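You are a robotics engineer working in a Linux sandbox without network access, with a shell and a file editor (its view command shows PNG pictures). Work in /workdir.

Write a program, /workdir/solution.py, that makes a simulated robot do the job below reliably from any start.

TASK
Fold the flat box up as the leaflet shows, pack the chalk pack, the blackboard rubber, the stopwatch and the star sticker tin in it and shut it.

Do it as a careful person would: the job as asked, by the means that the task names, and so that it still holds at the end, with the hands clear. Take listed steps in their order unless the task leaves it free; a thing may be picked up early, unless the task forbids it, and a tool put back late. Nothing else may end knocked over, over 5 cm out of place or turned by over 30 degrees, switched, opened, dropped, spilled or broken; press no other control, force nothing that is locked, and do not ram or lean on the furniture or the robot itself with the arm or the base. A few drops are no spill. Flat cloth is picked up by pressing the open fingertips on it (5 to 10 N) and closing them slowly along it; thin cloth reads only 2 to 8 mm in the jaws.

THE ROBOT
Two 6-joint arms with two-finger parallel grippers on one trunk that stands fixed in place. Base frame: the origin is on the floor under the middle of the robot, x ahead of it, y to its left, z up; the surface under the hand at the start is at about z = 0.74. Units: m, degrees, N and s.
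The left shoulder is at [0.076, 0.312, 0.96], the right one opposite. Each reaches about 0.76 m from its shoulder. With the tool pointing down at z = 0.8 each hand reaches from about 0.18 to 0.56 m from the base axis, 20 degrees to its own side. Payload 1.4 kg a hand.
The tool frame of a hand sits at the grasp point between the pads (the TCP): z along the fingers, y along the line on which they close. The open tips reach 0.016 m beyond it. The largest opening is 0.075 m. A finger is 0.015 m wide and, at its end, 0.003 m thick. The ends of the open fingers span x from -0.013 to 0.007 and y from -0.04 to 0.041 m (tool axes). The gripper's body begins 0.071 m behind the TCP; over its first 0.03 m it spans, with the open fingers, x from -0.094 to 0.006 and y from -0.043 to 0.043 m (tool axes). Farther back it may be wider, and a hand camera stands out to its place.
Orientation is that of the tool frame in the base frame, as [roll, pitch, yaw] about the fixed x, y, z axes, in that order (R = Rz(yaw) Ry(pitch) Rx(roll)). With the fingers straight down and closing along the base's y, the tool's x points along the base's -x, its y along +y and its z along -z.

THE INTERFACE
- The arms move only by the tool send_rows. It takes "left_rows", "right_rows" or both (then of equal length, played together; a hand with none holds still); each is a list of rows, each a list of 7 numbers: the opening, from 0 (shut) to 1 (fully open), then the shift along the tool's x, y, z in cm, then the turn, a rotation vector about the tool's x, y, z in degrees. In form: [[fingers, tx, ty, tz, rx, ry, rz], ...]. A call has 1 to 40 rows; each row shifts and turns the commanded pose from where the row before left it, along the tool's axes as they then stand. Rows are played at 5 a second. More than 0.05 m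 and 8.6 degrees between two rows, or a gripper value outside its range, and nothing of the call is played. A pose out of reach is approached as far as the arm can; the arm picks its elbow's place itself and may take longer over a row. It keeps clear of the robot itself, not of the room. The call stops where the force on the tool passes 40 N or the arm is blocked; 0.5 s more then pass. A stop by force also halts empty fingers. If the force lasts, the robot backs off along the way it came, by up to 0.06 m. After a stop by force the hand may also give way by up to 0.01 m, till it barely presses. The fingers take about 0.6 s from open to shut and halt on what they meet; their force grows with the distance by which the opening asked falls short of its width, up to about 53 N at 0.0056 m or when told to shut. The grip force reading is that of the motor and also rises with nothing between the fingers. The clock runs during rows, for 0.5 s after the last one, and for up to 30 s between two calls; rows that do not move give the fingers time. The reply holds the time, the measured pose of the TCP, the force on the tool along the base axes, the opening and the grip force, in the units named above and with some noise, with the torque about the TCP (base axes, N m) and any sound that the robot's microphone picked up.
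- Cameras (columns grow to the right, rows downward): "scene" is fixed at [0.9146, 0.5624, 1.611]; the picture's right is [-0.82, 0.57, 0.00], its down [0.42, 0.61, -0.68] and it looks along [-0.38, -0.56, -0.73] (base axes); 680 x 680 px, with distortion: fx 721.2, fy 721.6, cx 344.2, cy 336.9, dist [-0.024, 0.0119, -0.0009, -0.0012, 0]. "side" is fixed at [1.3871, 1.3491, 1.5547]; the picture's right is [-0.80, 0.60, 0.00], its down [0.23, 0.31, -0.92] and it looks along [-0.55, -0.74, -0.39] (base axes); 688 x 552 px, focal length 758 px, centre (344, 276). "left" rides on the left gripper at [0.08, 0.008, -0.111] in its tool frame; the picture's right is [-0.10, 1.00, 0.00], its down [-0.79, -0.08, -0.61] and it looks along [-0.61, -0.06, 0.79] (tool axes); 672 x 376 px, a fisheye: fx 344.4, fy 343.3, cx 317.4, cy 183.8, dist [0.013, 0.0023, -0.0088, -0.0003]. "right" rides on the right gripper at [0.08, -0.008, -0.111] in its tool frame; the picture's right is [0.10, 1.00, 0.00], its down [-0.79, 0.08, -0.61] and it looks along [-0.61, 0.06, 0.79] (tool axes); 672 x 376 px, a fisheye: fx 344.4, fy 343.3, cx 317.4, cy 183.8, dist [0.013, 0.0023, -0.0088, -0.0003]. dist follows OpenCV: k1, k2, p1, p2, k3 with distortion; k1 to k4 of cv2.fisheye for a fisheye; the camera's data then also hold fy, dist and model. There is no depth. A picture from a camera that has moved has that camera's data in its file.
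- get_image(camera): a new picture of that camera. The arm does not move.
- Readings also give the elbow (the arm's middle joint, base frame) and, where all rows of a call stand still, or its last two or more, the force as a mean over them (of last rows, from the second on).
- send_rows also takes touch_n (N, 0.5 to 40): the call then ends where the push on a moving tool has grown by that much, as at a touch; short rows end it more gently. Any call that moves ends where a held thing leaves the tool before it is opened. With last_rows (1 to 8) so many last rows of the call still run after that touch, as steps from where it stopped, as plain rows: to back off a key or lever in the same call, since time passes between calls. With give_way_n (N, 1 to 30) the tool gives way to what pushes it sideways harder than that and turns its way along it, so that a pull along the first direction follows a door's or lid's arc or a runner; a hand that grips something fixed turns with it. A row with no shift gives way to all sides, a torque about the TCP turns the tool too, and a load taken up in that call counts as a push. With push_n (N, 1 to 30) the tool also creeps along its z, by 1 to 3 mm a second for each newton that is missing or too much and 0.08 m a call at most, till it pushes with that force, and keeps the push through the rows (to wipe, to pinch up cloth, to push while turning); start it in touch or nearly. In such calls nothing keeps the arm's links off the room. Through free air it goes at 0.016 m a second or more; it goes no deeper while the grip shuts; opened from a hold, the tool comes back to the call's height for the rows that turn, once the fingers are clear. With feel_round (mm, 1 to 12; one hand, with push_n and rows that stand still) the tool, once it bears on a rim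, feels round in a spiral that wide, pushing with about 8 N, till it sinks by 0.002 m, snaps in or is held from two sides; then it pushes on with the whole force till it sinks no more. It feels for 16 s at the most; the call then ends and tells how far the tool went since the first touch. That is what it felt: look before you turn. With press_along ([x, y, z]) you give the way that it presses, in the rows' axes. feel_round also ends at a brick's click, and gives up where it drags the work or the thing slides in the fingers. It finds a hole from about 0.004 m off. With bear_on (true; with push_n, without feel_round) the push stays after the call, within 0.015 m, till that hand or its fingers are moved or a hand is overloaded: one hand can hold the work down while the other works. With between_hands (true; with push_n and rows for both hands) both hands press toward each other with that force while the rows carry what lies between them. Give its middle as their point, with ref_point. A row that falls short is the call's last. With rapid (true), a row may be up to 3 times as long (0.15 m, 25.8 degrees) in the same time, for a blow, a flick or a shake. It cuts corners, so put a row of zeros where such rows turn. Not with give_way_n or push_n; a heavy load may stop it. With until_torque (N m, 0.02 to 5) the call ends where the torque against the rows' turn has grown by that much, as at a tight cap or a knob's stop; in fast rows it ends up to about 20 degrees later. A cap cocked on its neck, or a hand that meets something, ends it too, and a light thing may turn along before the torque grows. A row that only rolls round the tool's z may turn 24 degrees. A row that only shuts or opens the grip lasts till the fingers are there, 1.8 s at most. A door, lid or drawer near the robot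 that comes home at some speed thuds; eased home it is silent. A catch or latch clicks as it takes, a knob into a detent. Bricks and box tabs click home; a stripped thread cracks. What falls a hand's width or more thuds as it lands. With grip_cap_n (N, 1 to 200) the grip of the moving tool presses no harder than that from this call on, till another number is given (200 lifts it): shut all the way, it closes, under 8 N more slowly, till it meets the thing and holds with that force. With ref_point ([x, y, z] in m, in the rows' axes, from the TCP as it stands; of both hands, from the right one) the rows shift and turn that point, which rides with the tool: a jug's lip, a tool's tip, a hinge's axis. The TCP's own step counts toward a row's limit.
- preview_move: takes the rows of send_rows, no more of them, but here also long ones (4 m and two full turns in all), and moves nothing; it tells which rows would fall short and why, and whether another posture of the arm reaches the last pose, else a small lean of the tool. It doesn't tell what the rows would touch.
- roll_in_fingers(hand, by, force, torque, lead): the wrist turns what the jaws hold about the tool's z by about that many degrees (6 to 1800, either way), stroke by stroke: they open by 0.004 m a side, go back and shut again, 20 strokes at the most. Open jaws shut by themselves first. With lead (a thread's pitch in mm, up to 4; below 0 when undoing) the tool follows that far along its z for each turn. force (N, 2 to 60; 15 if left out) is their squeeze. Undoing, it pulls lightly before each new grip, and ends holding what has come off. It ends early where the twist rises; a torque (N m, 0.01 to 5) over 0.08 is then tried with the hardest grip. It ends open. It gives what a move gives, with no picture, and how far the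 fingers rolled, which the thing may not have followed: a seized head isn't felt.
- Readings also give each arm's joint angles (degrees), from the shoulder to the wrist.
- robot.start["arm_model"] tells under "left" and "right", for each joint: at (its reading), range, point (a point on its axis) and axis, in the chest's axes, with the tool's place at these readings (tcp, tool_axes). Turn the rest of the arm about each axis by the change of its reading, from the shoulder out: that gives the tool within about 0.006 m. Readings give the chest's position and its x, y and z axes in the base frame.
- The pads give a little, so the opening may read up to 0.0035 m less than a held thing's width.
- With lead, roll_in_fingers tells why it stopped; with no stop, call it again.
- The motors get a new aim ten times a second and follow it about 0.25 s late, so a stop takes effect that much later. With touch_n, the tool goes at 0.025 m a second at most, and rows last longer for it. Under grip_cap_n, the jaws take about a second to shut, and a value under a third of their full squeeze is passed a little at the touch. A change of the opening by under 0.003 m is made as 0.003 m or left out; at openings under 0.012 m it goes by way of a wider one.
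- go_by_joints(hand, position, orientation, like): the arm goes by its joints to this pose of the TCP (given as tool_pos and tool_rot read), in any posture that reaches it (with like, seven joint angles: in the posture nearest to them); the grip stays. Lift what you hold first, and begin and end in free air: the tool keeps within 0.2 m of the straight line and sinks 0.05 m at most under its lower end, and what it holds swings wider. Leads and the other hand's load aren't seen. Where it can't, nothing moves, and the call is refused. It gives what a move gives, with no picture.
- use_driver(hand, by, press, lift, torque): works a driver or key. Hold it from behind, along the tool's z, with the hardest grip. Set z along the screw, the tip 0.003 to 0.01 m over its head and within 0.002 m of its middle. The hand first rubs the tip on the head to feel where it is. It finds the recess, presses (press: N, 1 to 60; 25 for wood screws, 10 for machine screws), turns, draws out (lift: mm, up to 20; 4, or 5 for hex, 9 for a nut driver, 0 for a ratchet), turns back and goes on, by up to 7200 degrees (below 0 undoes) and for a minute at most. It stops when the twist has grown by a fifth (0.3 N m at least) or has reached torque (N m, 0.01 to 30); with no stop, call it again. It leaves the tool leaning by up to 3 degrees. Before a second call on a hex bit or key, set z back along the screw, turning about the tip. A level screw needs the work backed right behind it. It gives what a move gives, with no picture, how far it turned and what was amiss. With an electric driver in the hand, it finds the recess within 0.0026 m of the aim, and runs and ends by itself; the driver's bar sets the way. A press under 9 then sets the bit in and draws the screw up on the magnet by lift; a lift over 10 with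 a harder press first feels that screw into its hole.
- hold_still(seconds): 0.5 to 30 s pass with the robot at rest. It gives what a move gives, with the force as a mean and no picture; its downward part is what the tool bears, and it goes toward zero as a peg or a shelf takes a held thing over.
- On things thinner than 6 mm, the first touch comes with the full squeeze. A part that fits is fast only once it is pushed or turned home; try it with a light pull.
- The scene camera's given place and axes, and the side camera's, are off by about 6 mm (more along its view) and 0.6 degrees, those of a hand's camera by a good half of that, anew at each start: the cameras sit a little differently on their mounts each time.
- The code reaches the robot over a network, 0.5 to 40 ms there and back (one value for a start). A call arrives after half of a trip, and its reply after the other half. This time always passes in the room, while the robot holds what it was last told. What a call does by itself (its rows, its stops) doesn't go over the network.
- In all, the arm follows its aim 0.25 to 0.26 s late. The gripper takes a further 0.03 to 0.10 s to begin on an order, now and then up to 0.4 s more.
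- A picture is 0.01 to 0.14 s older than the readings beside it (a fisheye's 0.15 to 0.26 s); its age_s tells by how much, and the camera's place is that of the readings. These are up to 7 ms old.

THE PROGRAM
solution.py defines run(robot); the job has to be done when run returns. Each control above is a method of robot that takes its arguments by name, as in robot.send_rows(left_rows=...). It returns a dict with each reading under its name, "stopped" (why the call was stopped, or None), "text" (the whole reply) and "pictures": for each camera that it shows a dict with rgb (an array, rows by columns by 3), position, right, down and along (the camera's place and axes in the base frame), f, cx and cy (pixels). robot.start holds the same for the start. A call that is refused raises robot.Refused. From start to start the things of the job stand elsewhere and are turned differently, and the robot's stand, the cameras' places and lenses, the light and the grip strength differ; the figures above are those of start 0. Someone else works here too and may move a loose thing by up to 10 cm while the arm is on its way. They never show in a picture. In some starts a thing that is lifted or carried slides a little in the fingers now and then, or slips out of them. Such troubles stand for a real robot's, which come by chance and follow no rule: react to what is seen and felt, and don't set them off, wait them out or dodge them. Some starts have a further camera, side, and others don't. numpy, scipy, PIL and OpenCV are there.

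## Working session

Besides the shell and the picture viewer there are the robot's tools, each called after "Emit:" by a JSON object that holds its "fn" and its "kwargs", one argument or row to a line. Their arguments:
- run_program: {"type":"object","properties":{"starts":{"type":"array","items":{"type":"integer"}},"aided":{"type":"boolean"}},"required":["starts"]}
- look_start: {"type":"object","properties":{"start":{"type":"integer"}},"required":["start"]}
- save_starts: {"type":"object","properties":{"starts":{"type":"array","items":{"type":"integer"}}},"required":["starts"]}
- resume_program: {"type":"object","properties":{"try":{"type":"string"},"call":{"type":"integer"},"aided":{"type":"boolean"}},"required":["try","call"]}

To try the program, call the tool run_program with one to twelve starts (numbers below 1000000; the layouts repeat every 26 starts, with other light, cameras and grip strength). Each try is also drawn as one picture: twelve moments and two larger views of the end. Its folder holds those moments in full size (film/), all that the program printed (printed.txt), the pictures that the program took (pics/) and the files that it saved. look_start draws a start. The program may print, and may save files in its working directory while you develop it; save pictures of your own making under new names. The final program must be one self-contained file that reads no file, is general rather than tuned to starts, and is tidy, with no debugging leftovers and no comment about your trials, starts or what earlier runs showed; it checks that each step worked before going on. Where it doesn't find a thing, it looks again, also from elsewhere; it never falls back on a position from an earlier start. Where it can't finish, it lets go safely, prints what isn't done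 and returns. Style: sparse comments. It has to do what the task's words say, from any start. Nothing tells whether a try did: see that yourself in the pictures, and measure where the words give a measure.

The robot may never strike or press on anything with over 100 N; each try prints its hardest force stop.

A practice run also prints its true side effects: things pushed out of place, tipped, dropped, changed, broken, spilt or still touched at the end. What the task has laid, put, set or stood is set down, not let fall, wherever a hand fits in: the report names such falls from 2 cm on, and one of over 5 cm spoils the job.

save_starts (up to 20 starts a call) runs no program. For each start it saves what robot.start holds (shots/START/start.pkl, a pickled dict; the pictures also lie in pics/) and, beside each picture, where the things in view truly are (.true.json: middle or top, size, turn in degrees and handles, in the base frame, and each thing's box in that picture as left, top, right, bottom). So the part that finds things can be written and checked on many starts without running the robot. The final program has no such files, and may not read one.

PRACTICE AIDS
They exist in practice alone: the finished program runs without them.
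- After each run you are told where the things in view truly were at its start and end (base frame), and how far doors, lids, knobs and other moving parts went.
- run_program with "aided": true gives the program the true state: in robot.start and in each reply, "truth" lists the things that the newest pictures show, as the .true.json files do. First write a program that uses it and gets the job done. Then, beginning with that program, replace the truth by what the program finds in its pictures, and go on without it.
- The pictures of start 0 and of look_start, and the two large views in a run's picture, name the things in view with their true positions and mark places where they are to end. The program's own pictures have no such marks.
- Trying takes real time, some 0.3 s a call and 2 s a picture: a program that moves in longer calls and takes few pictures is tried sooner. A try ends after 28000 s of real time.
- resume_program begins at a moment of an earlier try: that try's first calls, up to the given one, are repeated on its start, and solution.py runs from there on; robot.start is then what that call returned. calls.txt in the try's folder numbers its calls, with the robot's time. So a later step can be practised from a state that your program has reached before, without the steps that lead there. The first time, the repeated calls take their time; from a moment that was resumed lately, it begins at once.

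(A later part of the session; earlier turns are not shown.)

Emit:
{"fn": "run_program", "kwargs": {
  "starts": [149,151,152,153,154,155,156,174]
}}

```text
start 149: the program ran to its end; ended at 1544 s after 1097 calls; force stops 0; side effects: none; picture: runs/115_start149/film.png
truly, at the start (base frame, m): flat box middle [0.45, -0.059, 0.741], turned -134.0 degrees; chalk pack middle [0.662, 0.129, 0.754], turned 138.0 degrees; flat box inside top [0.451, -0.061, 0.743], turned -134.0 degrees; blackboard rubber middle [0.727, 0.195, 0.754], turned 131.0 degrees; stopwatch middle [0.582, 0.209, 0.753], turned 145.0 degrees; star sticker tin middle [0.651, 0.274, 0.753], turned 120.0 degrees; flat box right front ear middle [0.281, -0.073, 0.741], turned to -0.0 degrees (shut 90.0, open 0.0); flat box left front ear middle [0.455, 0.109, 0.741], turned to -0.0 degrees (shut 90.0, open 0.0); flat box inner wall middle [0.329, 0.056, 0.741], turned to -0.0 degrees (shut 90.0, open 0.0); flat box wall top middle [0.349, 0.037, 0.741], turned to -0.0 degrees (shut 90.0, open 0.0); flat box front wall middle [0.369, 0.018, 0.741], turned to -0.0 degrees (shut 90.0, open 0.0); flat box right side middle [0.362, -0.151, 0.741], turned to 0.0 degrees (shut 90.0, open 0.0); flat box left side middle [0.537, 0.032, 0.741], turned to 0.0 degrees (shut 90.0, open 0.0); flat box right back ear middle [0.442, -0.227, 0.741], turned to 0.0 degrees (shut 90.0, open 0.0); flat box back wall middle [0.53, -0.136, 0.741], turned to -0.0 degrees (shut 90.0, open 0.0); desk things tray middle [0.66, 0.199, 0.746], turned 135.0 degrees
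truly, at the end (base frame, m): flat box middle [0.335, -0.103, 0.741], turned -118.0 degrees; chalk pack middle [0.329, -0.05, 0.753], turned 60.0 degrees; flat box inside top [0.336, -0.104, 0.743], turned -118.0 degrees; blackboard rubber middle [0.379, -0.095, 0.753], turned 61.0 degrees; stopwatch middle [0.287, -0.128, 0.752], turned -27.0 degrees; star sticker tin middle [0.34, -0.164, 0.752], turned 25.0 degrees; flat box right back ear middle [0.373, -0.208, 0.766], turned to 90.0 degrees (shut 90.0, open 0.0); flat box right lid wing middle [0.291, -0.191, 0.772], turned to 88.0 degrees (shut 90.0, open 0.0); flat box right side middle [0.286, -0.193, 0.766], turned to 90.4 degrees (shut 90.0, open 0.0); flat box back wall middle [0.412, -0.145, 0.766], turned to 88.4 degrees (shut 90.0, open 0.0); flat box lid middle [0.34, -0.106, 0.791], turned to 91.0 degrees (shut 90.0, open 0.0); flat box right front ear middle [0.227, -0.127, 0.766], turned to 89.6 degrees (shut 90.0, open 0.0); flat box wall top middle [0.261, -0.064, 0.791], turned to 81.7 degrees (shut 90.0, open 0.0); flat box lid flap middle [0.271, -0.069, 0.772], turned to 97.5 degrees (shut 90.0, open 0.0); flat box inner wall middle [0.265, -0.065, 0.767], turned to 97.4 degrees (shut 90.0, open 0.0); flat box left back ear middle [0.443, -0.078, 0.766], turned to 90.0 degrees (shut 90.0, open 0.0)
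truly, parts that move: flat box right front ear turns from 90 (shut) to 0 (open) degrees: -0 at the start, -39.5 to 139.9 on the way, 89.6 at the end; flat box left front ear turns from 90 (shut) to 0 (open) degrees: -0 at the start, -76.7 to 139.3 on the way, 89.6 at the end; flat box inner wall turns from 90 (shut) to 0 (open) degrees: -0 at the start, -0 to 110.3 on the way, 97.4 at the end; flat box wall top turns from 90 (shut) to 0 (open) degrees: -0 at the start, -0.3 to 98.6 on the way, 81.7 at the end; flat box front wall turns from 90 (shut) to 0 (open) degrees: -0 at the start, -2.3 to 90.6 on the way, 89.5 at the end; flat box right side turns from 90 (shut) to 0 (open) degrees: 0 at the start, 0 to 149.3 on the way, 90.4 at the end; flat box left side turns from 90 (shut) to 0 (open) degrees: 0 at the start, 0 to 160.2 on the way, 90.3 at the end; flat box right back ear turns from 90 (shut) to 0 (open) degrees: 0 at the start, -39.4 to 152.1 on the way, 90 at the end
The box is folded, packed and shut.

start 151: the program ran to its end; ended at 2698 s after 2258 calls; force stops 0; side effects: none; picture: runs/115_start151/film.png
truly, at the start (base frame, m): flat box middle [0.382, -0.114, 0.741], turned -128.0 degrees; chalk pack middle [0.654, 0.284, 0.754], turned -44.0 degrees; flat box inside top [0.383, -0.115, 0.743], turned -128.0 degrees; blackboard rubber middle [0.587, 0.219, 0.754], turned -51.0 degrees; stopwatch middle [0.732, 0.202, 0.753], turned -37.0 degrees; star sticker tin middle [0.661, 0.138, 0.753], turned -62.0 degrees; flat box front wall middle [0.294, -0.046, 0.741], turned to -0.0 degrees (shut 90.0, open 0.0); flat box wall top middle [0.272, -0.029, 0.741], turned to -0.0 degrees (shut 90.0, open 0.0);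 flat box inner wall middle [0.25, -0.013, 0.741], turned to -0.0 degrees (shut 90.0, open 0.0); flat box right front ear middle [0.216, -0.145, 0.741], turned to -0.0 degrees (shut 90.0, open 0.0); flat box right side middle [0.305, -0.214, 0.741], turned to 0.0 degrees (shut 90.0, open 0.0); flat box left front ear middle [0.37, 0.054, 0.741], turned to -0.0 degrees (shut 90.0, open 0.0); flat box left side middle [0.459, -0.014, 0.741], turned to 0.0 degrees (shut 90.0, open 0.0); flat box back wall middle [0.47, -0.182, 0.741], turned to -0.0 degrees (shut 90.0, open 0.0); flat box right back ear middle [0.393, -0.282, 0.741], turned to 0.0 degrees (shut 90.0, open 0.0); flat box left back ear middle [0.547, -0.082, 0.741], turned to 0.0 degrees (shut 90.0, open 0.0)
truly, at the end (base frame, m): flat box middle [0.363, -0.098, 0.741], turned -120.0 degrees; chalk pack middle [0.359, -0.05, 0.753], turned -120.0 degrees; flat box inside top [0.364, -0.099, 0.743], turned -120.0 degrees; blackboard rubber middle [0.412, -0.084, 0.753], turned -120.0 degrees; stopwatch middle [0.316, -0.132, 0.752], turned -108.0 degrees; star sticker tin middle [0.367, -0.158, 0.752], turned -115.0 degrees; flat box right back ear middle [0.397, -0.204, 0.766], turned to 90.0 degrees (shut 90.0, open 0.0); flat box right side middle [0.311, -0.186, 0.766], turned to 89.5 degrees (shut 90.0, open 0.0); flat box right lid wing middle [0.315, -0.183, 0.768], turned to 87.8 degrees (shut 90.0, open 0.0); flat box back wall middle [0.437, -0.142, 0.766], turned to 90.5 degrees (shut 90.0, open 0.0); flat box lid middle [0.367, -0.1, 0.787], turned to 91.9 degrees (shut 90.0, open 0.0); flat box right front ear middle [0.251, -0.117, 0.766], turned to 83.3 degrees (shut 90.0, open 0.0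); desk things tray middle [0.659, 0.209, 0.746], turned -47.0 degrees; flat box lid flap middle [0.3, -0.061, 0.764], turned to 96.6 degrees (shut 90.0, open 0.0); flat box left back ear middle [0.472, -0.076, 0.766], turned to 90.0 degrees (shut 90.0, open 0.0); leaflet middle [0.764, -0.393, 0.873], turned -124.0 degrees
truly, parts that move: flat box front wall turns from 90 (shut) to 0 (open) degrees: -0 at the start, -2.2 to 90.6 on the way, 16.2 at the end; flat box wall top turns from 90 (shut) to 0 (open) degrees: -0 at the start, -0.1 to 98.5 on the way, 40.3 at the end; flat box inner wall turns from 90 (shut) to 0 (open) degrees: -0 at the start, -0 to 110.3 on the way, 53.5 at the end; flat box right front ear turns from 90 (shut) to 0 (open) degrees: -0 at the start, -33.6 to 140.2 on the way, 83.3 at the end; flat box right side turns from 90 (shut) to 0 (open) degrees: 0 at the start, 0 to 147.9 on the way, 89.5 at the end; flat box left front ear turns from 90 (shut) to 0 (open) degrees: -0 at the start, -76.1 to 139.8 on the way, 83.2 at the end; flat box left side turns from 90 (shut) to 0 (open) degrees: 0 at the start, 0 to 160 on the way, 89.5 at the end; flat box back wall turns from 90 (shut) to 0 (open) degrees: -0 at the start, -0.3 to 90.5 on the way, 90.5 at the end
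The box is folded, packed and shut.

start 152: the program ran to its end; ended at 1606 s after 1218 calls; force stops 0; side effects: desk tray was pushed out of place; picture: runs/115_start152/film.png
truly, at the start (base frame, m): flat box middle [0.338, -0.171, 0.741], turned -71.0 degrees; chalk pack middle [0.414, 0.233, 0.754], turned -53.0 degrees; flat box inside top [0.339, -0.171, 0.743], turned -71.0 degrees; blackboard rubber middle [0.338, 0.179, 0.754], turned -60.0 degrees; stopwatch middle [0.478, 0.14, 0.753], turned -46.0 degrees; star sticker tin middle [0.399, 0.087, 0.753], turned -71.0 degrees; desk things tray middle [0.404, 0.163, 0.746], turned -56.0 degrees; flat box left side middle [0.296, -0.052, 0.741], turned to 0.0 degrees (shut 90.0, open 0.0); flat box left front ear middle [0.19, -0.09, 0.741], turned to -0.0 degrees (shut 90.0, open 0.0); flat box front wall middle [0.233, -0.208, 0.741], turned to -0.0 degrees (shut 90.0, open 0.0); flat box left back ear middle [0.4, -0.016, 0.741], turned to 0.0 degrees (shut 90.0, open 0.0); flat box wall top middle [0.206, -0.218, 0.741], turned to -0.0 degrees (shut 90.0, open 0.0); flat box inner wall middle [0.181, -0.227, 0.741], turned to -0.0 degrees (shut 90.0, open 0.0); flat box back wall middle [0.442, -0.134, 0.741], turned to -0.0 degrees (shut 90.0, open 0.0); flat box left lid wing middle [0.507, 0.012, 0.741], turned to 0.0 degrees (shut 90.0, open 0.0); flat box right side middle [0.38, -0.29, 0.741], turned to 0.0 degrees (shut 90.0, open 0.0)
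truly, at the end (base frame, m): flat box middle [0.349, -0.106, 0.741], turned -116.0 degrees; chalk pack middle [0.339, -0.062, 0.753], turned -116.0 degrees; flat box inside top [0.351, -0.107, 0.743], turned -116.0 degrees; blackboard rubber middle [0.398, -0.091, 0.753], turned -115.0 degrees; stopwatch middle [0.304, -0.139, 0.752], turned -23.0 degrees; star sticker tin middle [0.358, -0.17, 0.752], turned -79.0 degrees; flat box right back ear middle [0.392, -0.21, 0.766], turned to 89.9 degrees (shut 90.0, open 0.0); flat box right side middle [0.305, -0.198, 0.766], turned to 89.5 degrees (shut 90.0, open 0.0); flat box right lid wing middle [0.309, -0.195, 0.768], turned to 87.8 degrees (shut 90.0, open 0.0); desk things tray middle [0.442, 0.231, 0.746], turned -33.0 degrees; flat box back wall middle [0.427, -0.144, 0.766], turned to 90.4 degrees (shut 90.0, open 0.0); flat box lid middle [0.354, -0.108, 0.787], turned to 92.1 degrees (shut 90.0, open 0.0); flat box right front ear middle [0.243, -0.135, 0.766], turned to 89.6 degrees (shut 90.0, open 0.0); flat box wall top middle [0.274, -0.07, 0.791], turned to 81.8 degrees (shut 90.0, open 0.0); flat box lid flap middle [0.284, -0.075, 0.764], turned to 97.6 degrees (shut 90.0, open 0.0); flat box inner wall middle [0.278, -0.072, 0.767], turned to 97.3 degrees (shut 90.0, open 0.0)
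truly, parts that move: flat box left side turns from 90 (shut) to 0 (open) degrees: 0 at the start, 0 to 160.1 on the way, 90 at the end; flat box left front ear turns from 90 (shut) to 0 (open) degrees: -0 at the start, -76.3 to 139.6 on the way, 89.6 at the end; flat box front wall turns from 90 (shut) to 0 (open) degrees: -0 at the start, -2 to 90.6 on the way, 89.5 at the end; flat box left back ear turns from 90 (shut) to 0 (open) degrees: 0 at the start, -76.3 to 152.5 on the way, 90 at the end; flat box wall top turns from 90 (shut) to 0 (open) degrees: -0 at the start, -0.1 to 98.3 on the way, 81.8 at the end; flat box inner wall turns from 90 (shut) to 0 (open) degrees: -0 at the start, -0 to 100.1 on the way, 97.3 at the end; flat box back wall turns from 90 (shut) to 0 (open) degrees: -0 at the start, -6.4 to 90.5 on the way, 90.4 at the end; flat box left lid wing turns from 90 (shut) to 0 (open) degrees: 0 at the start, -0.3 to 118.9 on the way, 87.9 at the end
The box is folded, packed and shut.
Not done: putting the tray back.

start 153: the program ran to its end; ended at 1449 s after 1063 calls; force stops 0; side effects: none; picture: runs/115_start153/film.png
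truly, at the start (base frame, m): flat box middle [0.4, -0.201, 0.741], turned -106.0 degrees; chalk pack middle [0.541, 0.167, 0.754], turned 39.0 degrees; flat box inside top [0.402, -0.202, 0.743], turned -106.0 degrees; blackboard rubber middle [0.597, 0.093, 0.754], turned 32.0 degrees; stopwatch middle [0.632, 0.235, 0.753], turned 46.0 degrees; star sticker tin middle [0.687, 0.157, 0.753], turned 21.0 degrees; flat box front wall middle [0.293, -0.171, 0.741], turned to -0.0 degrees (shut 90.0, open 0.0); flat box wall top middle [0.266, -0.163, 0.741], turned to -0.0 degrees (shut 90.0, open 0.0); flat box inner wall middle [0.24, -0.156, 0.741], turned to -0.0 degrees (shut 90.0, open 0.0); flat box left front ear middle [0.326, -0.049, 0.741], turned to -0.0 degrees (shut 90.0, open 0.0); flat box left side middle [0.434, -0.08, 0.741], turned to 0.0 degrees (shut 90.0, open 0.0); flat box right front ear middle [0.257, -0.292, 0.741], turned to -0.0 degrees (shut 90.0, open 0.0); flat box right side middle [0.365, -0.323, 0.741], turned to 0.0 degrees (shut 90.0, open 0.0); flat box back wall middle [0.507, -0.232, 0.741], turned to -0.0 degrees (shut 90.0, open 0.0); flat box left back ear middle [0.541, -0.11, 0.741], turned to 0.0 degrees (shut 90.0, open 0.0); flat box right back ear middle [0.472, -0.353, 0.741], turned to 0.0 degrees (shut 90.0, open 0.0)
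truly, at the end (base frame, m): flat box middle [0.349, -0.102, 0.741], turned -118.0 degrees; chalk pack middle [0.342, -0.056, 0.753], turned 62.0 degrees; flat box inside top [0.35, -0.103, 0.743], turned -118.0 degrees; blackboard rubber middle [0.404, -0.077, 0.753], turned -118.0 degrees; stopwatch middle [0.303, -0.128, 0.752], turned -27.0 degrees; star sticker tin middle [0.355, -0.161, 0.752], turned -51.0 degrees; flat box right back ear middle [0.388, -0.206, 0.766], turned to 90.1 degrees (shut 90.0, open 0.0); flat box right side middle [0.302, -0.192, 0.766], turned to 89.9 degrees (shut 90.0, open 0.0); flat box right lid wing middle [0.305, -0.19, 0.768], turned to 87.9 degrees (shut 90.0, open 0.0); flat box back wall middle [0.425, -0.142, 0.766], turned to 90.4 degrees (shut 90.0, open 0.0); flat box lid middle [0.353, -0.104, 0.787], turned to 92.1 degrees (shut 90.0, open 0.0); flat box right front ear middle [0.242, -0.127, 0.766], turned to 89.6 degrees (shut 90.0, open 0.0); flat box wall top middle [0.275, -0.063, 0.791], turned to 82.7 degrees (shut 90.0, open 0.0); flat box lid flap middle [0.284, -0.068, 0.764], turned to 97.2 degrees (shut 90.0, open 0.0); flat box inner wall middle [0.278, -0.065, 0.767], turned to 96.4 degrees (shut 90.0, open 0.0); flat box left back ear middle [0.457, -0.075, 0.766], turned to 90.0 degrees (shut 90.0, open 0.0)
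truly, parts that move: flat box front wall turns from 90 (shut) to 0 (open) degrees: -0 at the start, -1.4 to 90.6 on the way, 89.5 at the end; flat box wall top turns from 90 (shut) to 0 (open) degrees: -0 at the start, -0.2 to 98.5 on the way, 82.7 at the end; flat box inner wall turns from 90 (shut) to 0 (open) degrees: -0 at the start, -0.1 to 110.5 on the way, 96.4 at the end; flat box left front ear turns from 90 (shut) to 0 (open) degrees: -0 at the start, -76.5 to 139.8 on the way, 89.6 at the end; flat box left side turns from 90 (shut) to 0 (open) degrees: 0 at the start, 0 to 160.2 on the way, 90.1 at the end; flat box right front ear turns from 90 (shut) to 0 (open) degrees: -0 at the start, -47.8 to 138.5 on the way, 89.6 at the end; flat box right side turns from 90 (shut) to 0 (open) degrees: 0 at the start, 0 to 151.5 on the way, 89.9 at the end; flat box back wall turns from 90 (shut) to 0 (open) degrees: -0 at the start, -2.1 to 90.5 on the way, 90.4 at the end
The box is folded, packed and shut.

start 154: the program ran to its end; ended at 1574 s after 1168 calls; force stops 0; side effects: none; picture: runs/115_start154/film.png
truly, at the start (base frame, m): flat box middle [0.375, -0.258, 0.741], turned -82.0 degrees; chalk pack middle [0.381, 0.207, 0.754], turned 20.0 degrees; flat box inside top [0.377, -0.258, 0.743], turned -82.0 degrees; blackboard rubber middle [0.41, 0.119, 0.754], turned 13.0 degrees; stopwatch middle [0.489, 0.241, 0.753], turned 27.0 degrees; star sticker tin middle [0.516, 0.15, 0.753], turned 2.0 degrees; flat box left side middle [0.358, -0.133, 0.741], turned to 0.0 degrees (shut 90.0, open 0.0); flat box left front ear middle [0.246, -0.149, 0.741], turned to -0.0 degrees (shut 90.0, open 0.0); flat box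 front wall middle [0.265, -0.274, 0.741], turned to -0.0 degrees (shut 90.0, open 0.0); flat box wall top middle [0.238, -0.278, 0.741], turned to -0.0 degrees (shut 90.0, open 0.0); flat box left back ear middle [0.467, -0.118, 0.741], turned to 0.0 degrees (shut 90.0, open 0.0); flat box inner wall middle [0.211, -0.281, 0.741], turned to -0.0 degrees (shut 90.0, open 0.0); desk things tray middle [0.445, 0.176, 0.746], turned 17.0 degrees; flat box back wall middle [0.486, -0.242, 0.741], turned to -0.0 degrees (shut 90.0, open 0.0); flat box right side middle [0.393, -0.383, 0.741], turned to 0.0 degrees (shut 90.0, open 0.0); flat box right front ear middle [0.282, -0.399, 0.741], turned to -0.0 degrees (shut 90.0, open 0.0)
truly, at the end (base frame, m): flat box middle [0.349, -0.1, 0.741], turned -117.0 degrees; chalk pack middle [0.34, -0.054, 0.753], turned -117.0 degrees; flat box inside top [0.35, -0.101, 0.743], turned -117.0 degrees; blackboard rubber middle [0.398, -0.08, 0.753], turned -117.0 degrees; stopwatch middle [0.299, -0.134, 0.752], turned 52.0 degrees; star sticker tin middle [0.356, -0.16, 0.752], turned -51.0 degrees; flat box right back ear middle [0.39, -0.203, 0.766], turned to 90.0 degrees (shut 90.0, open 0.0); flat box right side middle [0.303, -0.19, 0.766], turned to 90.2 degrees (shut 90.0, open 0.0); flat box right lid wing middle [0.307, -0.188, 0.768], turned to 87.9 degrees (shut 90.0, open 0.0); desk things tray middle [0.453, 0.18, 0.746], turned 17.0 degrees; flat box back wall middle [0.426, -0.139, 0.766], turned to 90.2 degrees (shut 90.0, open 0.0); flat box right front ear middle [0.242, -0.126, 0.766], turned to 89.6 degrees (shut 90.0, open 0.0); flat box lid middle [0.353, -0.102, 0.787], turned to 92.1 degrees (shut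 90.0, open 0.0); flat box wall top middle [0.274, -0.062, 0.791], turned to 81.7 degrees (shut 90.0, open 0.0); flat box lid flap middle [0.284, -0.067, 0.764], turned to 97.7 degrees (shut 90.0, open 0.0); flat box inner wall middle [0.278, -0.064, 0.767], turned to 97.4 degrees (shut 90.0, open 0.0)
truly, parts that move: flat box left side turns from 90 (shut) to 0 (open) degrees: 0 at the start, 0 to 160.2 on the way, 90.1 at the end; flat box left front ear turns from 90 (shut) to 0 (open) degrees: -0 at the start, -76.8 to 139.2 on the way, 89.6 at the end; flat box front wall turns from 90 (shut) to 0 (open) degrees: -0 at the start, -0.6 to 90.6 on the way, 89.5 at the end; flat box wall top turns from 90 (shut) to 0 (open) degrees: -0 at the start, -0.1 to 98.6 on the way, 81.7 at the end; flat box left back ear turns from 90 (shut) to 0 (open) degrees: 0 at the start, -76.7 to 152.7 on the way, 90 at the end; flat box inner wall turns from 90 (shut) to 0 (open) degrees: -0 at the start, -0 to 110.4 on the way, 97.4 at the end; flat box back wall turns from 90 (shut) to 0 (open) degrees: -0 at the start, -0.1 to 90.2 on the way, 90.2 at the end; flat box right side turns from 90 (shut) to 0 (open) degrees: 0 at the start, 0 to 153.4 on the way, 90.2 at the end
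The box is folded, packed and shut.

start 155: the program ran to its end; ended at 1604 s after 1211 calls; force stops 0; side effects: none; picture: runs/115_start155/film.png
truly, at the start (base frame, m): flat box middle [0.382, -0.203, 0.741], turned -166.0 degrees; chalk pack middle [0.622, 0.113, 0.754], turned -126.0 degrees; flat box inside top [0.383, -0.204, 0.743], turned -166.0 degrees; blackboard rubber middle [0.549, 0.17, 0.754], turned -133.0 degrees; stopwatch middle [0.552, 0.025, 0.753], turned -119.0 degrees; star sticker tin middle [0.479, 0.085, 0.753], turned -144.0 degrees; flat box front wall middle [0.355, -0.095, 0.741], turned to -0.0 degrees (shut 90.0, open 0.0); flat box right front ear middle [0.232, -0.124, 0.741], turned to -0.0 degrees (shut 90.0, open 0.0); flat box wall top middle [0.348, -0.068, 0.741], turned to -0.0 degrees (shut 90.0, open 0.0); flat box inner wall middle [0.341, -0.041, 0.741], turned to -0.0 degrees (shut 90.0, open 0.0); flat box right side middle [0.26, -0.233, 0.741], turned to 0.0 degrees (shut 90.0, open 0.0); flat box left front ear middle [0.477, -0.063, 0.741], turned to -0.0 degrees (shut 90.0, open 0.0); flat box left side middle [0.504, -0.172, 0.741], turned to 0.0 degrees (shut 90.0, open 0.0); flat box back wall middle [0.409, -0.31, 0.741], turned to -0.0 degrees (shut 90.0, open 0.0); flat box right back ear middle [0.287, -0.341, 0.741], turned to 0.0 degrees (shut 90.0, open 0.0); flat box left back ear middle [0.531, -0.279, 0.741], turned to 0.0 degrees (shut 90.0, open 0.0)
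truly, at the end (base frame, m): flat box middle [0.345, -0.106, 0.741], turned -120.0 degrees; chalk pack middle [0.347, -0.05, 0.753], turned 59.0 degrees; flat box inside top [0.346, -0.107, 0.743], turned -120.0 degrees; blackboard rubber middle [0.397, -0.089, 0.753], turned 60.0 degrees; stopwatch middle [0.295, -0.138, 0.752], turned 178.0 degrees; star sticker tin middle [0.353, -0.163, 0.752], turned 125.0 degrees; flat box right back ear middle [0.38, -0.212, 0.766], turned to 89.9 degrees (shut 90.0, open 0.0); flat box right side middle [0.294, -0.194, 0.766], turned to 89.5 degrees (shut 90.0, open 0.0); flat box right lid wing middle [0.298, -0.192, 0.768], turned to 87.8 degrees (shut 90.0, open 0.0); flat box back wall middle [0.42, -0.149, 0.766], turned to 90.4 degrees (shut 90.0, open 0.0); flat box lid middle [0.349, -0.108, 0.787], turned to 92.1 degrees (shut 90.0, open 0.0); flat box right front ear middle [0.236, -0.127, 0.766], turned to 89.6 degrees (shut 90.0, open 0.0); flat box wall top middle [0.273, -0.064, 0.791], turned to 82.7 degrees (shut 90.0, open 0.0); flat box lid flap middle [0.282, -0.069, 0.764], turned to 97.5 degrees (shut 90.0, open 0.0); flat box inner wall middle [0.276, -0.066, 0.767], turned to 96.4 degrees (shut 90.0, open 0.0); flat box left back ear middle [0.454, -0.084, 0.766], turned to 90.0 degrees (shut 90.0, open 0.0)
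truly, parts that move: flat box front wall turns from 90 (shut) to 0 (open) degrees: -0 at the start, -2.7 to 90.6 on the way, 89.5 at the end; flat box right front ear turns from 90 (shut) to 0 (open) degrees: -0 at the start, -33.5 to 139.2 on the way, 89.6 at the end; flat box wall top turns from 90 (shut) to 0 (open) degrees: -0 at the start, -0.2 to 98.5 on the way, 82.7 at the end; flat box inner wall turns from 90 (shut) to 0 (open) degrees: -0 at the start, -0 to 110.7 on the way, 96.4 at the end; flat box right side turns from 90 (shut) to 0 (open) degrees: 0 at the start, 0 to 147.9 on the way, 89.5 at the end; flat box left front ear turns from 90 (shut) to 0 (open) degrees: -0 at the start, -76.8 to 139.7 on the way, 89.6 at the end; flat box left side turns from 90 (shut) to 0 (open) degrees: 0 at the start, 0 to 160.2 on the way, 90.3 at the end; flat box back wall turns from 90 (shut) to 0 (open) degrees: -0 at the start, -0 to 90.4 on the way, 90.4 at the end
The box is folded, packed and shut.

start 156: the program ran to its end; ended at 1566 s after 1148 calls; force stops 0; side effects: none; picture: runs/115_start156/film.png
truly, at the start (base frame, m): flat box middle [0.31, -0.117, 0.741], turned -134.0 degrees; chalk pack middle [0.546, 0.171, 0.754], turned 45.0 degrees; flat box inside top [0.311, -0.119, 0.743], turned -134.0 degrees; blackboard rubber middle [0.61, 0.103, 0.754], turned 38.0 degrees; stopwatch middle [0.63, 0.248, 0.753], turned 52.0 degrees; star sticker tin middle [0.692, 0.177, 0.753], turned 27.0 degrees; flat box back wall middle [0.389, -0.195, 0.741], turned to -0.0 degrees (shut 90.0, open 0.0); flat box front wall middle [0.23, -0.04, 0.741], turned to -0.0 degrees (shut 90.0, open 0.0); flat box right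 side middle [0.222, -0.208, 0.741], turned to 0.0 degrees (shut 90.0, open 0.0); flat box left side middle [0.398, -0.027, 0.741], turned to 0.0 degrees (shut 90.0, open 0.0); flat box wall top middle [0.21, -0.02, 0.741], turned to -0.0 degrees (shut 90.0, open 0.0); flat box left front ear middle [0.318, 0.051, 0.741], turned to -0.0 degrees (shut 90.0, open 0.0); flat box right back ear middle [0.301, -0.285, 0.741], turned to 0.0 degrees (shut 90.0, open 0.0); flat box left back ear middle [0.477, -0.105, 0.741], turned to 0.0 degrees (shut 90.0, open 0.0); flat box right front ear middle [0.141, -0.129, 0.741], turned to -0.0 degrees (shut 90.0, open 0.0); flat box inner wall middle [0.191, -0.001, 0.741], turned to -0.0 degrees (shut 90.0, open 0.0)
truly, at the end (base frame, m): flat box middle [0.348, -0.099, 0.741], turned -117.0 degrees; chalk pack middle [0.337, -0.055, 0.753], turned -117.0 degrees; flat box inside top [0.349, -0.1, 0.743], turned -117.0 degrees; blackboard rubber middle [0.394, -0.083, 0.753], turned -117.0 degrees; stopwatch middle [0.295, -0.13, 0.752], turned 86.0 degrees; star sticker tin middle [0.353, -0.162, 0.752], turned -52.0 degrees; flat box right back ear middle [0.388, -0.203, 0.766], turned to 90.1 degrees (shut 90.0, open 0.0); flat box right side middle [0.301, -0.189, 0.766], turned to 89.6 degrees (shut 90.0, open 0.0); flat box right lid wing middle [0.305, -0.187, 0.768], turned to 87.9 degrees (shut 90.0, open 0.0); flat box back wall middle [0.425, -0.139, 0.766], turned to 90.4 degrees (shut 90.0, open 0.0); flat box lid middle [0.352, -0.101, 0.787], turned to 92.1 degrees (shut 90.0, open 0.0); flat box right front ear middle [0.241, -0.125, 0.766], turned to 89.6 degrees (shut 90.0, open 0.0); leaflet middle [0.702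, -0.483, 0.873], turned -140.0 degrees; flat box wall top middle [0.274, -0.061, 0.791], turned to 80.9 degrees (shut 90.0, open 0.0); flat box lid flap middle [0.283, -0.065, 0.764], turned to 97.4 degrees (shut 90.0, open 0.0); flat box inner wall middle [0.277, -0.062, 0.767], turned to 98.1 degrees (shut 90.0, open 0.0)
truly, parts that move: flat box back wall turns from 90 (shut) to 0 (open) degrees: -0 at the start, -2.7 to 90.5 on the way, 90.4 at the end; flat box front wall turns from 90 (shut) to 0 (open) degrees: -0 at the start, -1.2 to 90.7 on the way, 89.5 at the end; flat box right side turns from 90 (shut) to 0 (open) degrees: 0 at the start, 0 to 147.1 on the way, 89.6 at the end; flat box left side turns from 90 (shut) to 0 (open) degrees: 0 at the start, 0 to 160.4 on the way, 90.3 at the end; flat box wall top turns from 90 (shut) to 0 (open) degrees: -0 at the start, -0.1 to 98.5 on the way, 80.9 at the end; flat box left front ear turns from 90 (shut) to 0 (open) degrees: -0 at the start, -77.2 to 139.2 on the way, 89.6 at the end; flat box right back ear turns from 90 (shut) to 0 (open) degrees: 0 at the start, -29.7 to 151.8 on the way, 90.1 at the end; flat box left back ear turns from 90 (shut) to 0 (open) degrees: 0 at the start, -77.1 to 152.8 on the way, 90.4 at the end
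The box is folded, packed and shut.

start 174: the program ran to its end; ended at 1283 s after 852 calls; force stops 1, the hardest at 40 N; side effects: none; picture: runs/115_start174/film.png
truly, at the start (base frame, m): flat box middle [0.328, 0.156, 0.741], turned -100.0 degrees; chalk pack middle [0.406, 0.564, 0.754], turned 15.0 degrees; flat box inside top [0.33, 0.156, 0.743], turned -100.0 degrees; blackboard rubber middle [0.427, 0.473, 0.754], turned 8.0 degrees; stopwatch middle [0.517, 0.587, 0.753], turned 22.0 degrees; star sticker tin middle [0.535, 0.494, 0.753], turned -3.0 degrees; flat box right side middle [0.306, 0.032, 0.741], turned to 0.0 degrees (shut 90.0, open 0.0); flat box right front ear middle [0.195, 0.052, 0.741], turned to -0.0 degrees (shut 90.0, open 0.0); flat box front wall middle [0.219, 0.176, 0.741], turned to -0.0 degrees (shut 90.0, open 0.0); flat box wall top middle [0.191, 0.181, 0.741], turned to -0.0 degrees (shut 90.0, open 0.0); flat box right back ear middle [0.415, 0.013, 0.741], turned to 0.0 degrees (shut 90.0, open 0.0); flat box inner wall middle [0.165, 0.186, 0.741], turned to -0.0 degrees (shut 90.0, open 0.0); flat box back wall middle [0.438, 0.137, 0.741], turned to -0.0 degrees (shut 90.0, open 0.0); flat box left side middle [0.351, 0.281, 0.741], turned to 0.0 degrees (shut 90.0, open 0.0); flat box left front ear middle [0.24, 0.3, 0.741], turned to -0.0 degrees (shut 90.0, open 0.0); flat box right lid wing middle [0.525, 0.003, 0.741], turned to 0.0 degrees (shut 90.0, open 0.0)
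truly, at the end (base frame, m): flat box middle [0.35, -0.085, 0.741], turned -127.0 degrees; chalk pack middle [0.406, 0.564, 0.754], turned 15.0 degrees; flat box inside top [0.352, -0.086, 0.743], turned -127.0 degrees; blackboard rubber middle [0.427, 0.473, 0.754], turned 8.0 degrees; stopwatch middle [0.517, 0.587, 0.753], turned 22.0 degrees; star sticker tin middle [0.535, 0.494, 0.753], turned -3.0 degrees; flat box right lid wing middle [0.431, -0.29, 0.829], turned to 0.9 degrees (shut 90.0, open 0.0); flat box right back ear middle [0.373, -0.194, 0.766], turned to 90.1 degrees (shut 90.0, open 0.0); desk things tray middle [0.467, 0.527, 0.746], turned 12.0 degrees; flat box lid flap middle [0.561, -0.242, 0.893], turned to 0.2 degrees (shut 90.0, open 0.0); flat box lid middle [0.499, -0.196, 0.827], turned to -0.2 degrees (shut 90.0, open 0.0); flat box right side middle [0.29, -0.166, 0.766], turned to 90.0 degrees (shut 90.0, open 0.0); flat box back wall middle [0.435, -0.148, 0.758], turned to 41.0 degrees (shut 90.0, open 0.0); flat box right front ear middle [0.24, -0.093, 0.766], turned to 89.6 degrees (shut 90.0, open 0.0); flat box left back ear middle [0.461, -0.075, 0.766], turned to 90.4 degrees (shut 90.0, open 0.0); flat box wall top middle [0.284, -0.035, 0.791], turned to 81.6 degrees (shut 90.0, open 0.0)
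truly, parts that move: flat box right side turns from 90 (shut) to 0 (open) degrees: 0 at the start, 0 to 154.6 on the way, 90 at the end; flat box right front ear turns from 90 (shut) to 0 (open) degrees: -0 at the start, -58.3 to 139.6 on the way, 89.6 at the end; flat box front wall turns from 90 (shut) to 0 (open) degrees: -0 at the start, -0.8 to 90.6 on the way, 89.5 at the end; flat box wall top turns from 90 (shut) to 0 (open) degrees: -0 at the start, -1.5 to 98.5 on the way, 81.6 at the end; flat box right back ear turns from 90 (shut) to 0 (open) degrees: 0 at the start, -58.3 to 152.4 on the way, 90.1 at the end; flat box inner wall turns from 90 (shut) to 0 (open) degrees: -0 at the start, -1.4 to 110.6 on the way, 97.5 at the end; flat box back wall turns from 90 (shut) to 0 (open) degrees: -0 at the start, -0.4 to 90.5 on the way, 41 at the end; flat box left side turns from 90 (shut) to 0 (open) degrees: 0 at the start, 0 to 159.6 on the way, 90.3 at the end
Stuck at: folding up the back wall. Not done: folding its lid, packing it, shutting it.
```

```bash
cd /workdir; ls; wc -l core.py plan.py sight.py job.py fold.py lid.py pack.py main.py solution.py; ls runs | tail -30
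```

```text
a1.py
a2.py
a3.py
an7.py
an8.py
an9.py
bak
cal0.py
cal1.py
cal14.pkl
cal14b.pkl
cal2.py
core.py
dbg1.py
dev.py
dev2.py
devbot.py
e1.py
e10.py
e11.py
e12.py
e13.py
e2.py
e3.py
e4.py
e5.py
e6.py
e7.py
e8.py
e9.py
ed.py
ends.py
ev.sh
f.sh
fin.py
fit0.py
fit1.py
fit14.pkl
fitcol.py
fitcol2.py
fitcol3.py
fold.py
g.sh
inbox.py
it.py
it2.py
it3.py
it4.py
it5.py
it6.py
it7.py
it8.py
it9.py
job.py
kin0.py
lay.py
lg.py
lg2.py
lg3.py
lg4.py
lg5.py
lg6.py
lg7.py
lg8.py
lib0.py
lib1.py
lid.py
main.py
mem.py
mk.sh
mock.py
mock2.py
mos.py
old_core.py
old_plan.py
p1.py
pack.py
pics
places.py
plan.py
rp0.py
rp1.py
rp2.py
rp3.py
runs
sc.py
sc2.py
sc3.py
scan1.py
scan2.py
scan3.py
scan4.py
scan5.py
scan6.py
sheet.py
shots
show.py
sight.py
solution.py
st1.py
start0
steps.py
sv1.py
sv2.py
sv3.py
sv4.py
sv5.py
sv6.py
t1.py
t2.py
t3.py
t4.py
t5.py
t5.sh
t6.py
t7.py
t7.sh
t8.py
t9.py
tl.py
tr.py
v
vt.py
wb1.py
x1.py
x2.py
x3.py
x4.py
x5.py
x6.py
x7.py
x8.py
x9.py
   317 core.py
   239 plan.py
   565 sight.py
   285 job.py
   548 fold.py
   287 lid.py
   360 pack.py
    23 main.py
  2616 solution.py
  5240 total
112_start136
112_start137
112_start138
112_start139
112_start140
112_start150
113_start134
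113_start140
113_start150
113_start63
113_start64
113_start65
113_start66
113_start67
114_start141
114_start142
114_start143
114_start144
114_start145
114_start146
114_start147
114_start148
115_start149
115_start151
115_start152
115_start153
115_start154
115_start155
115_start156
115_start174
```

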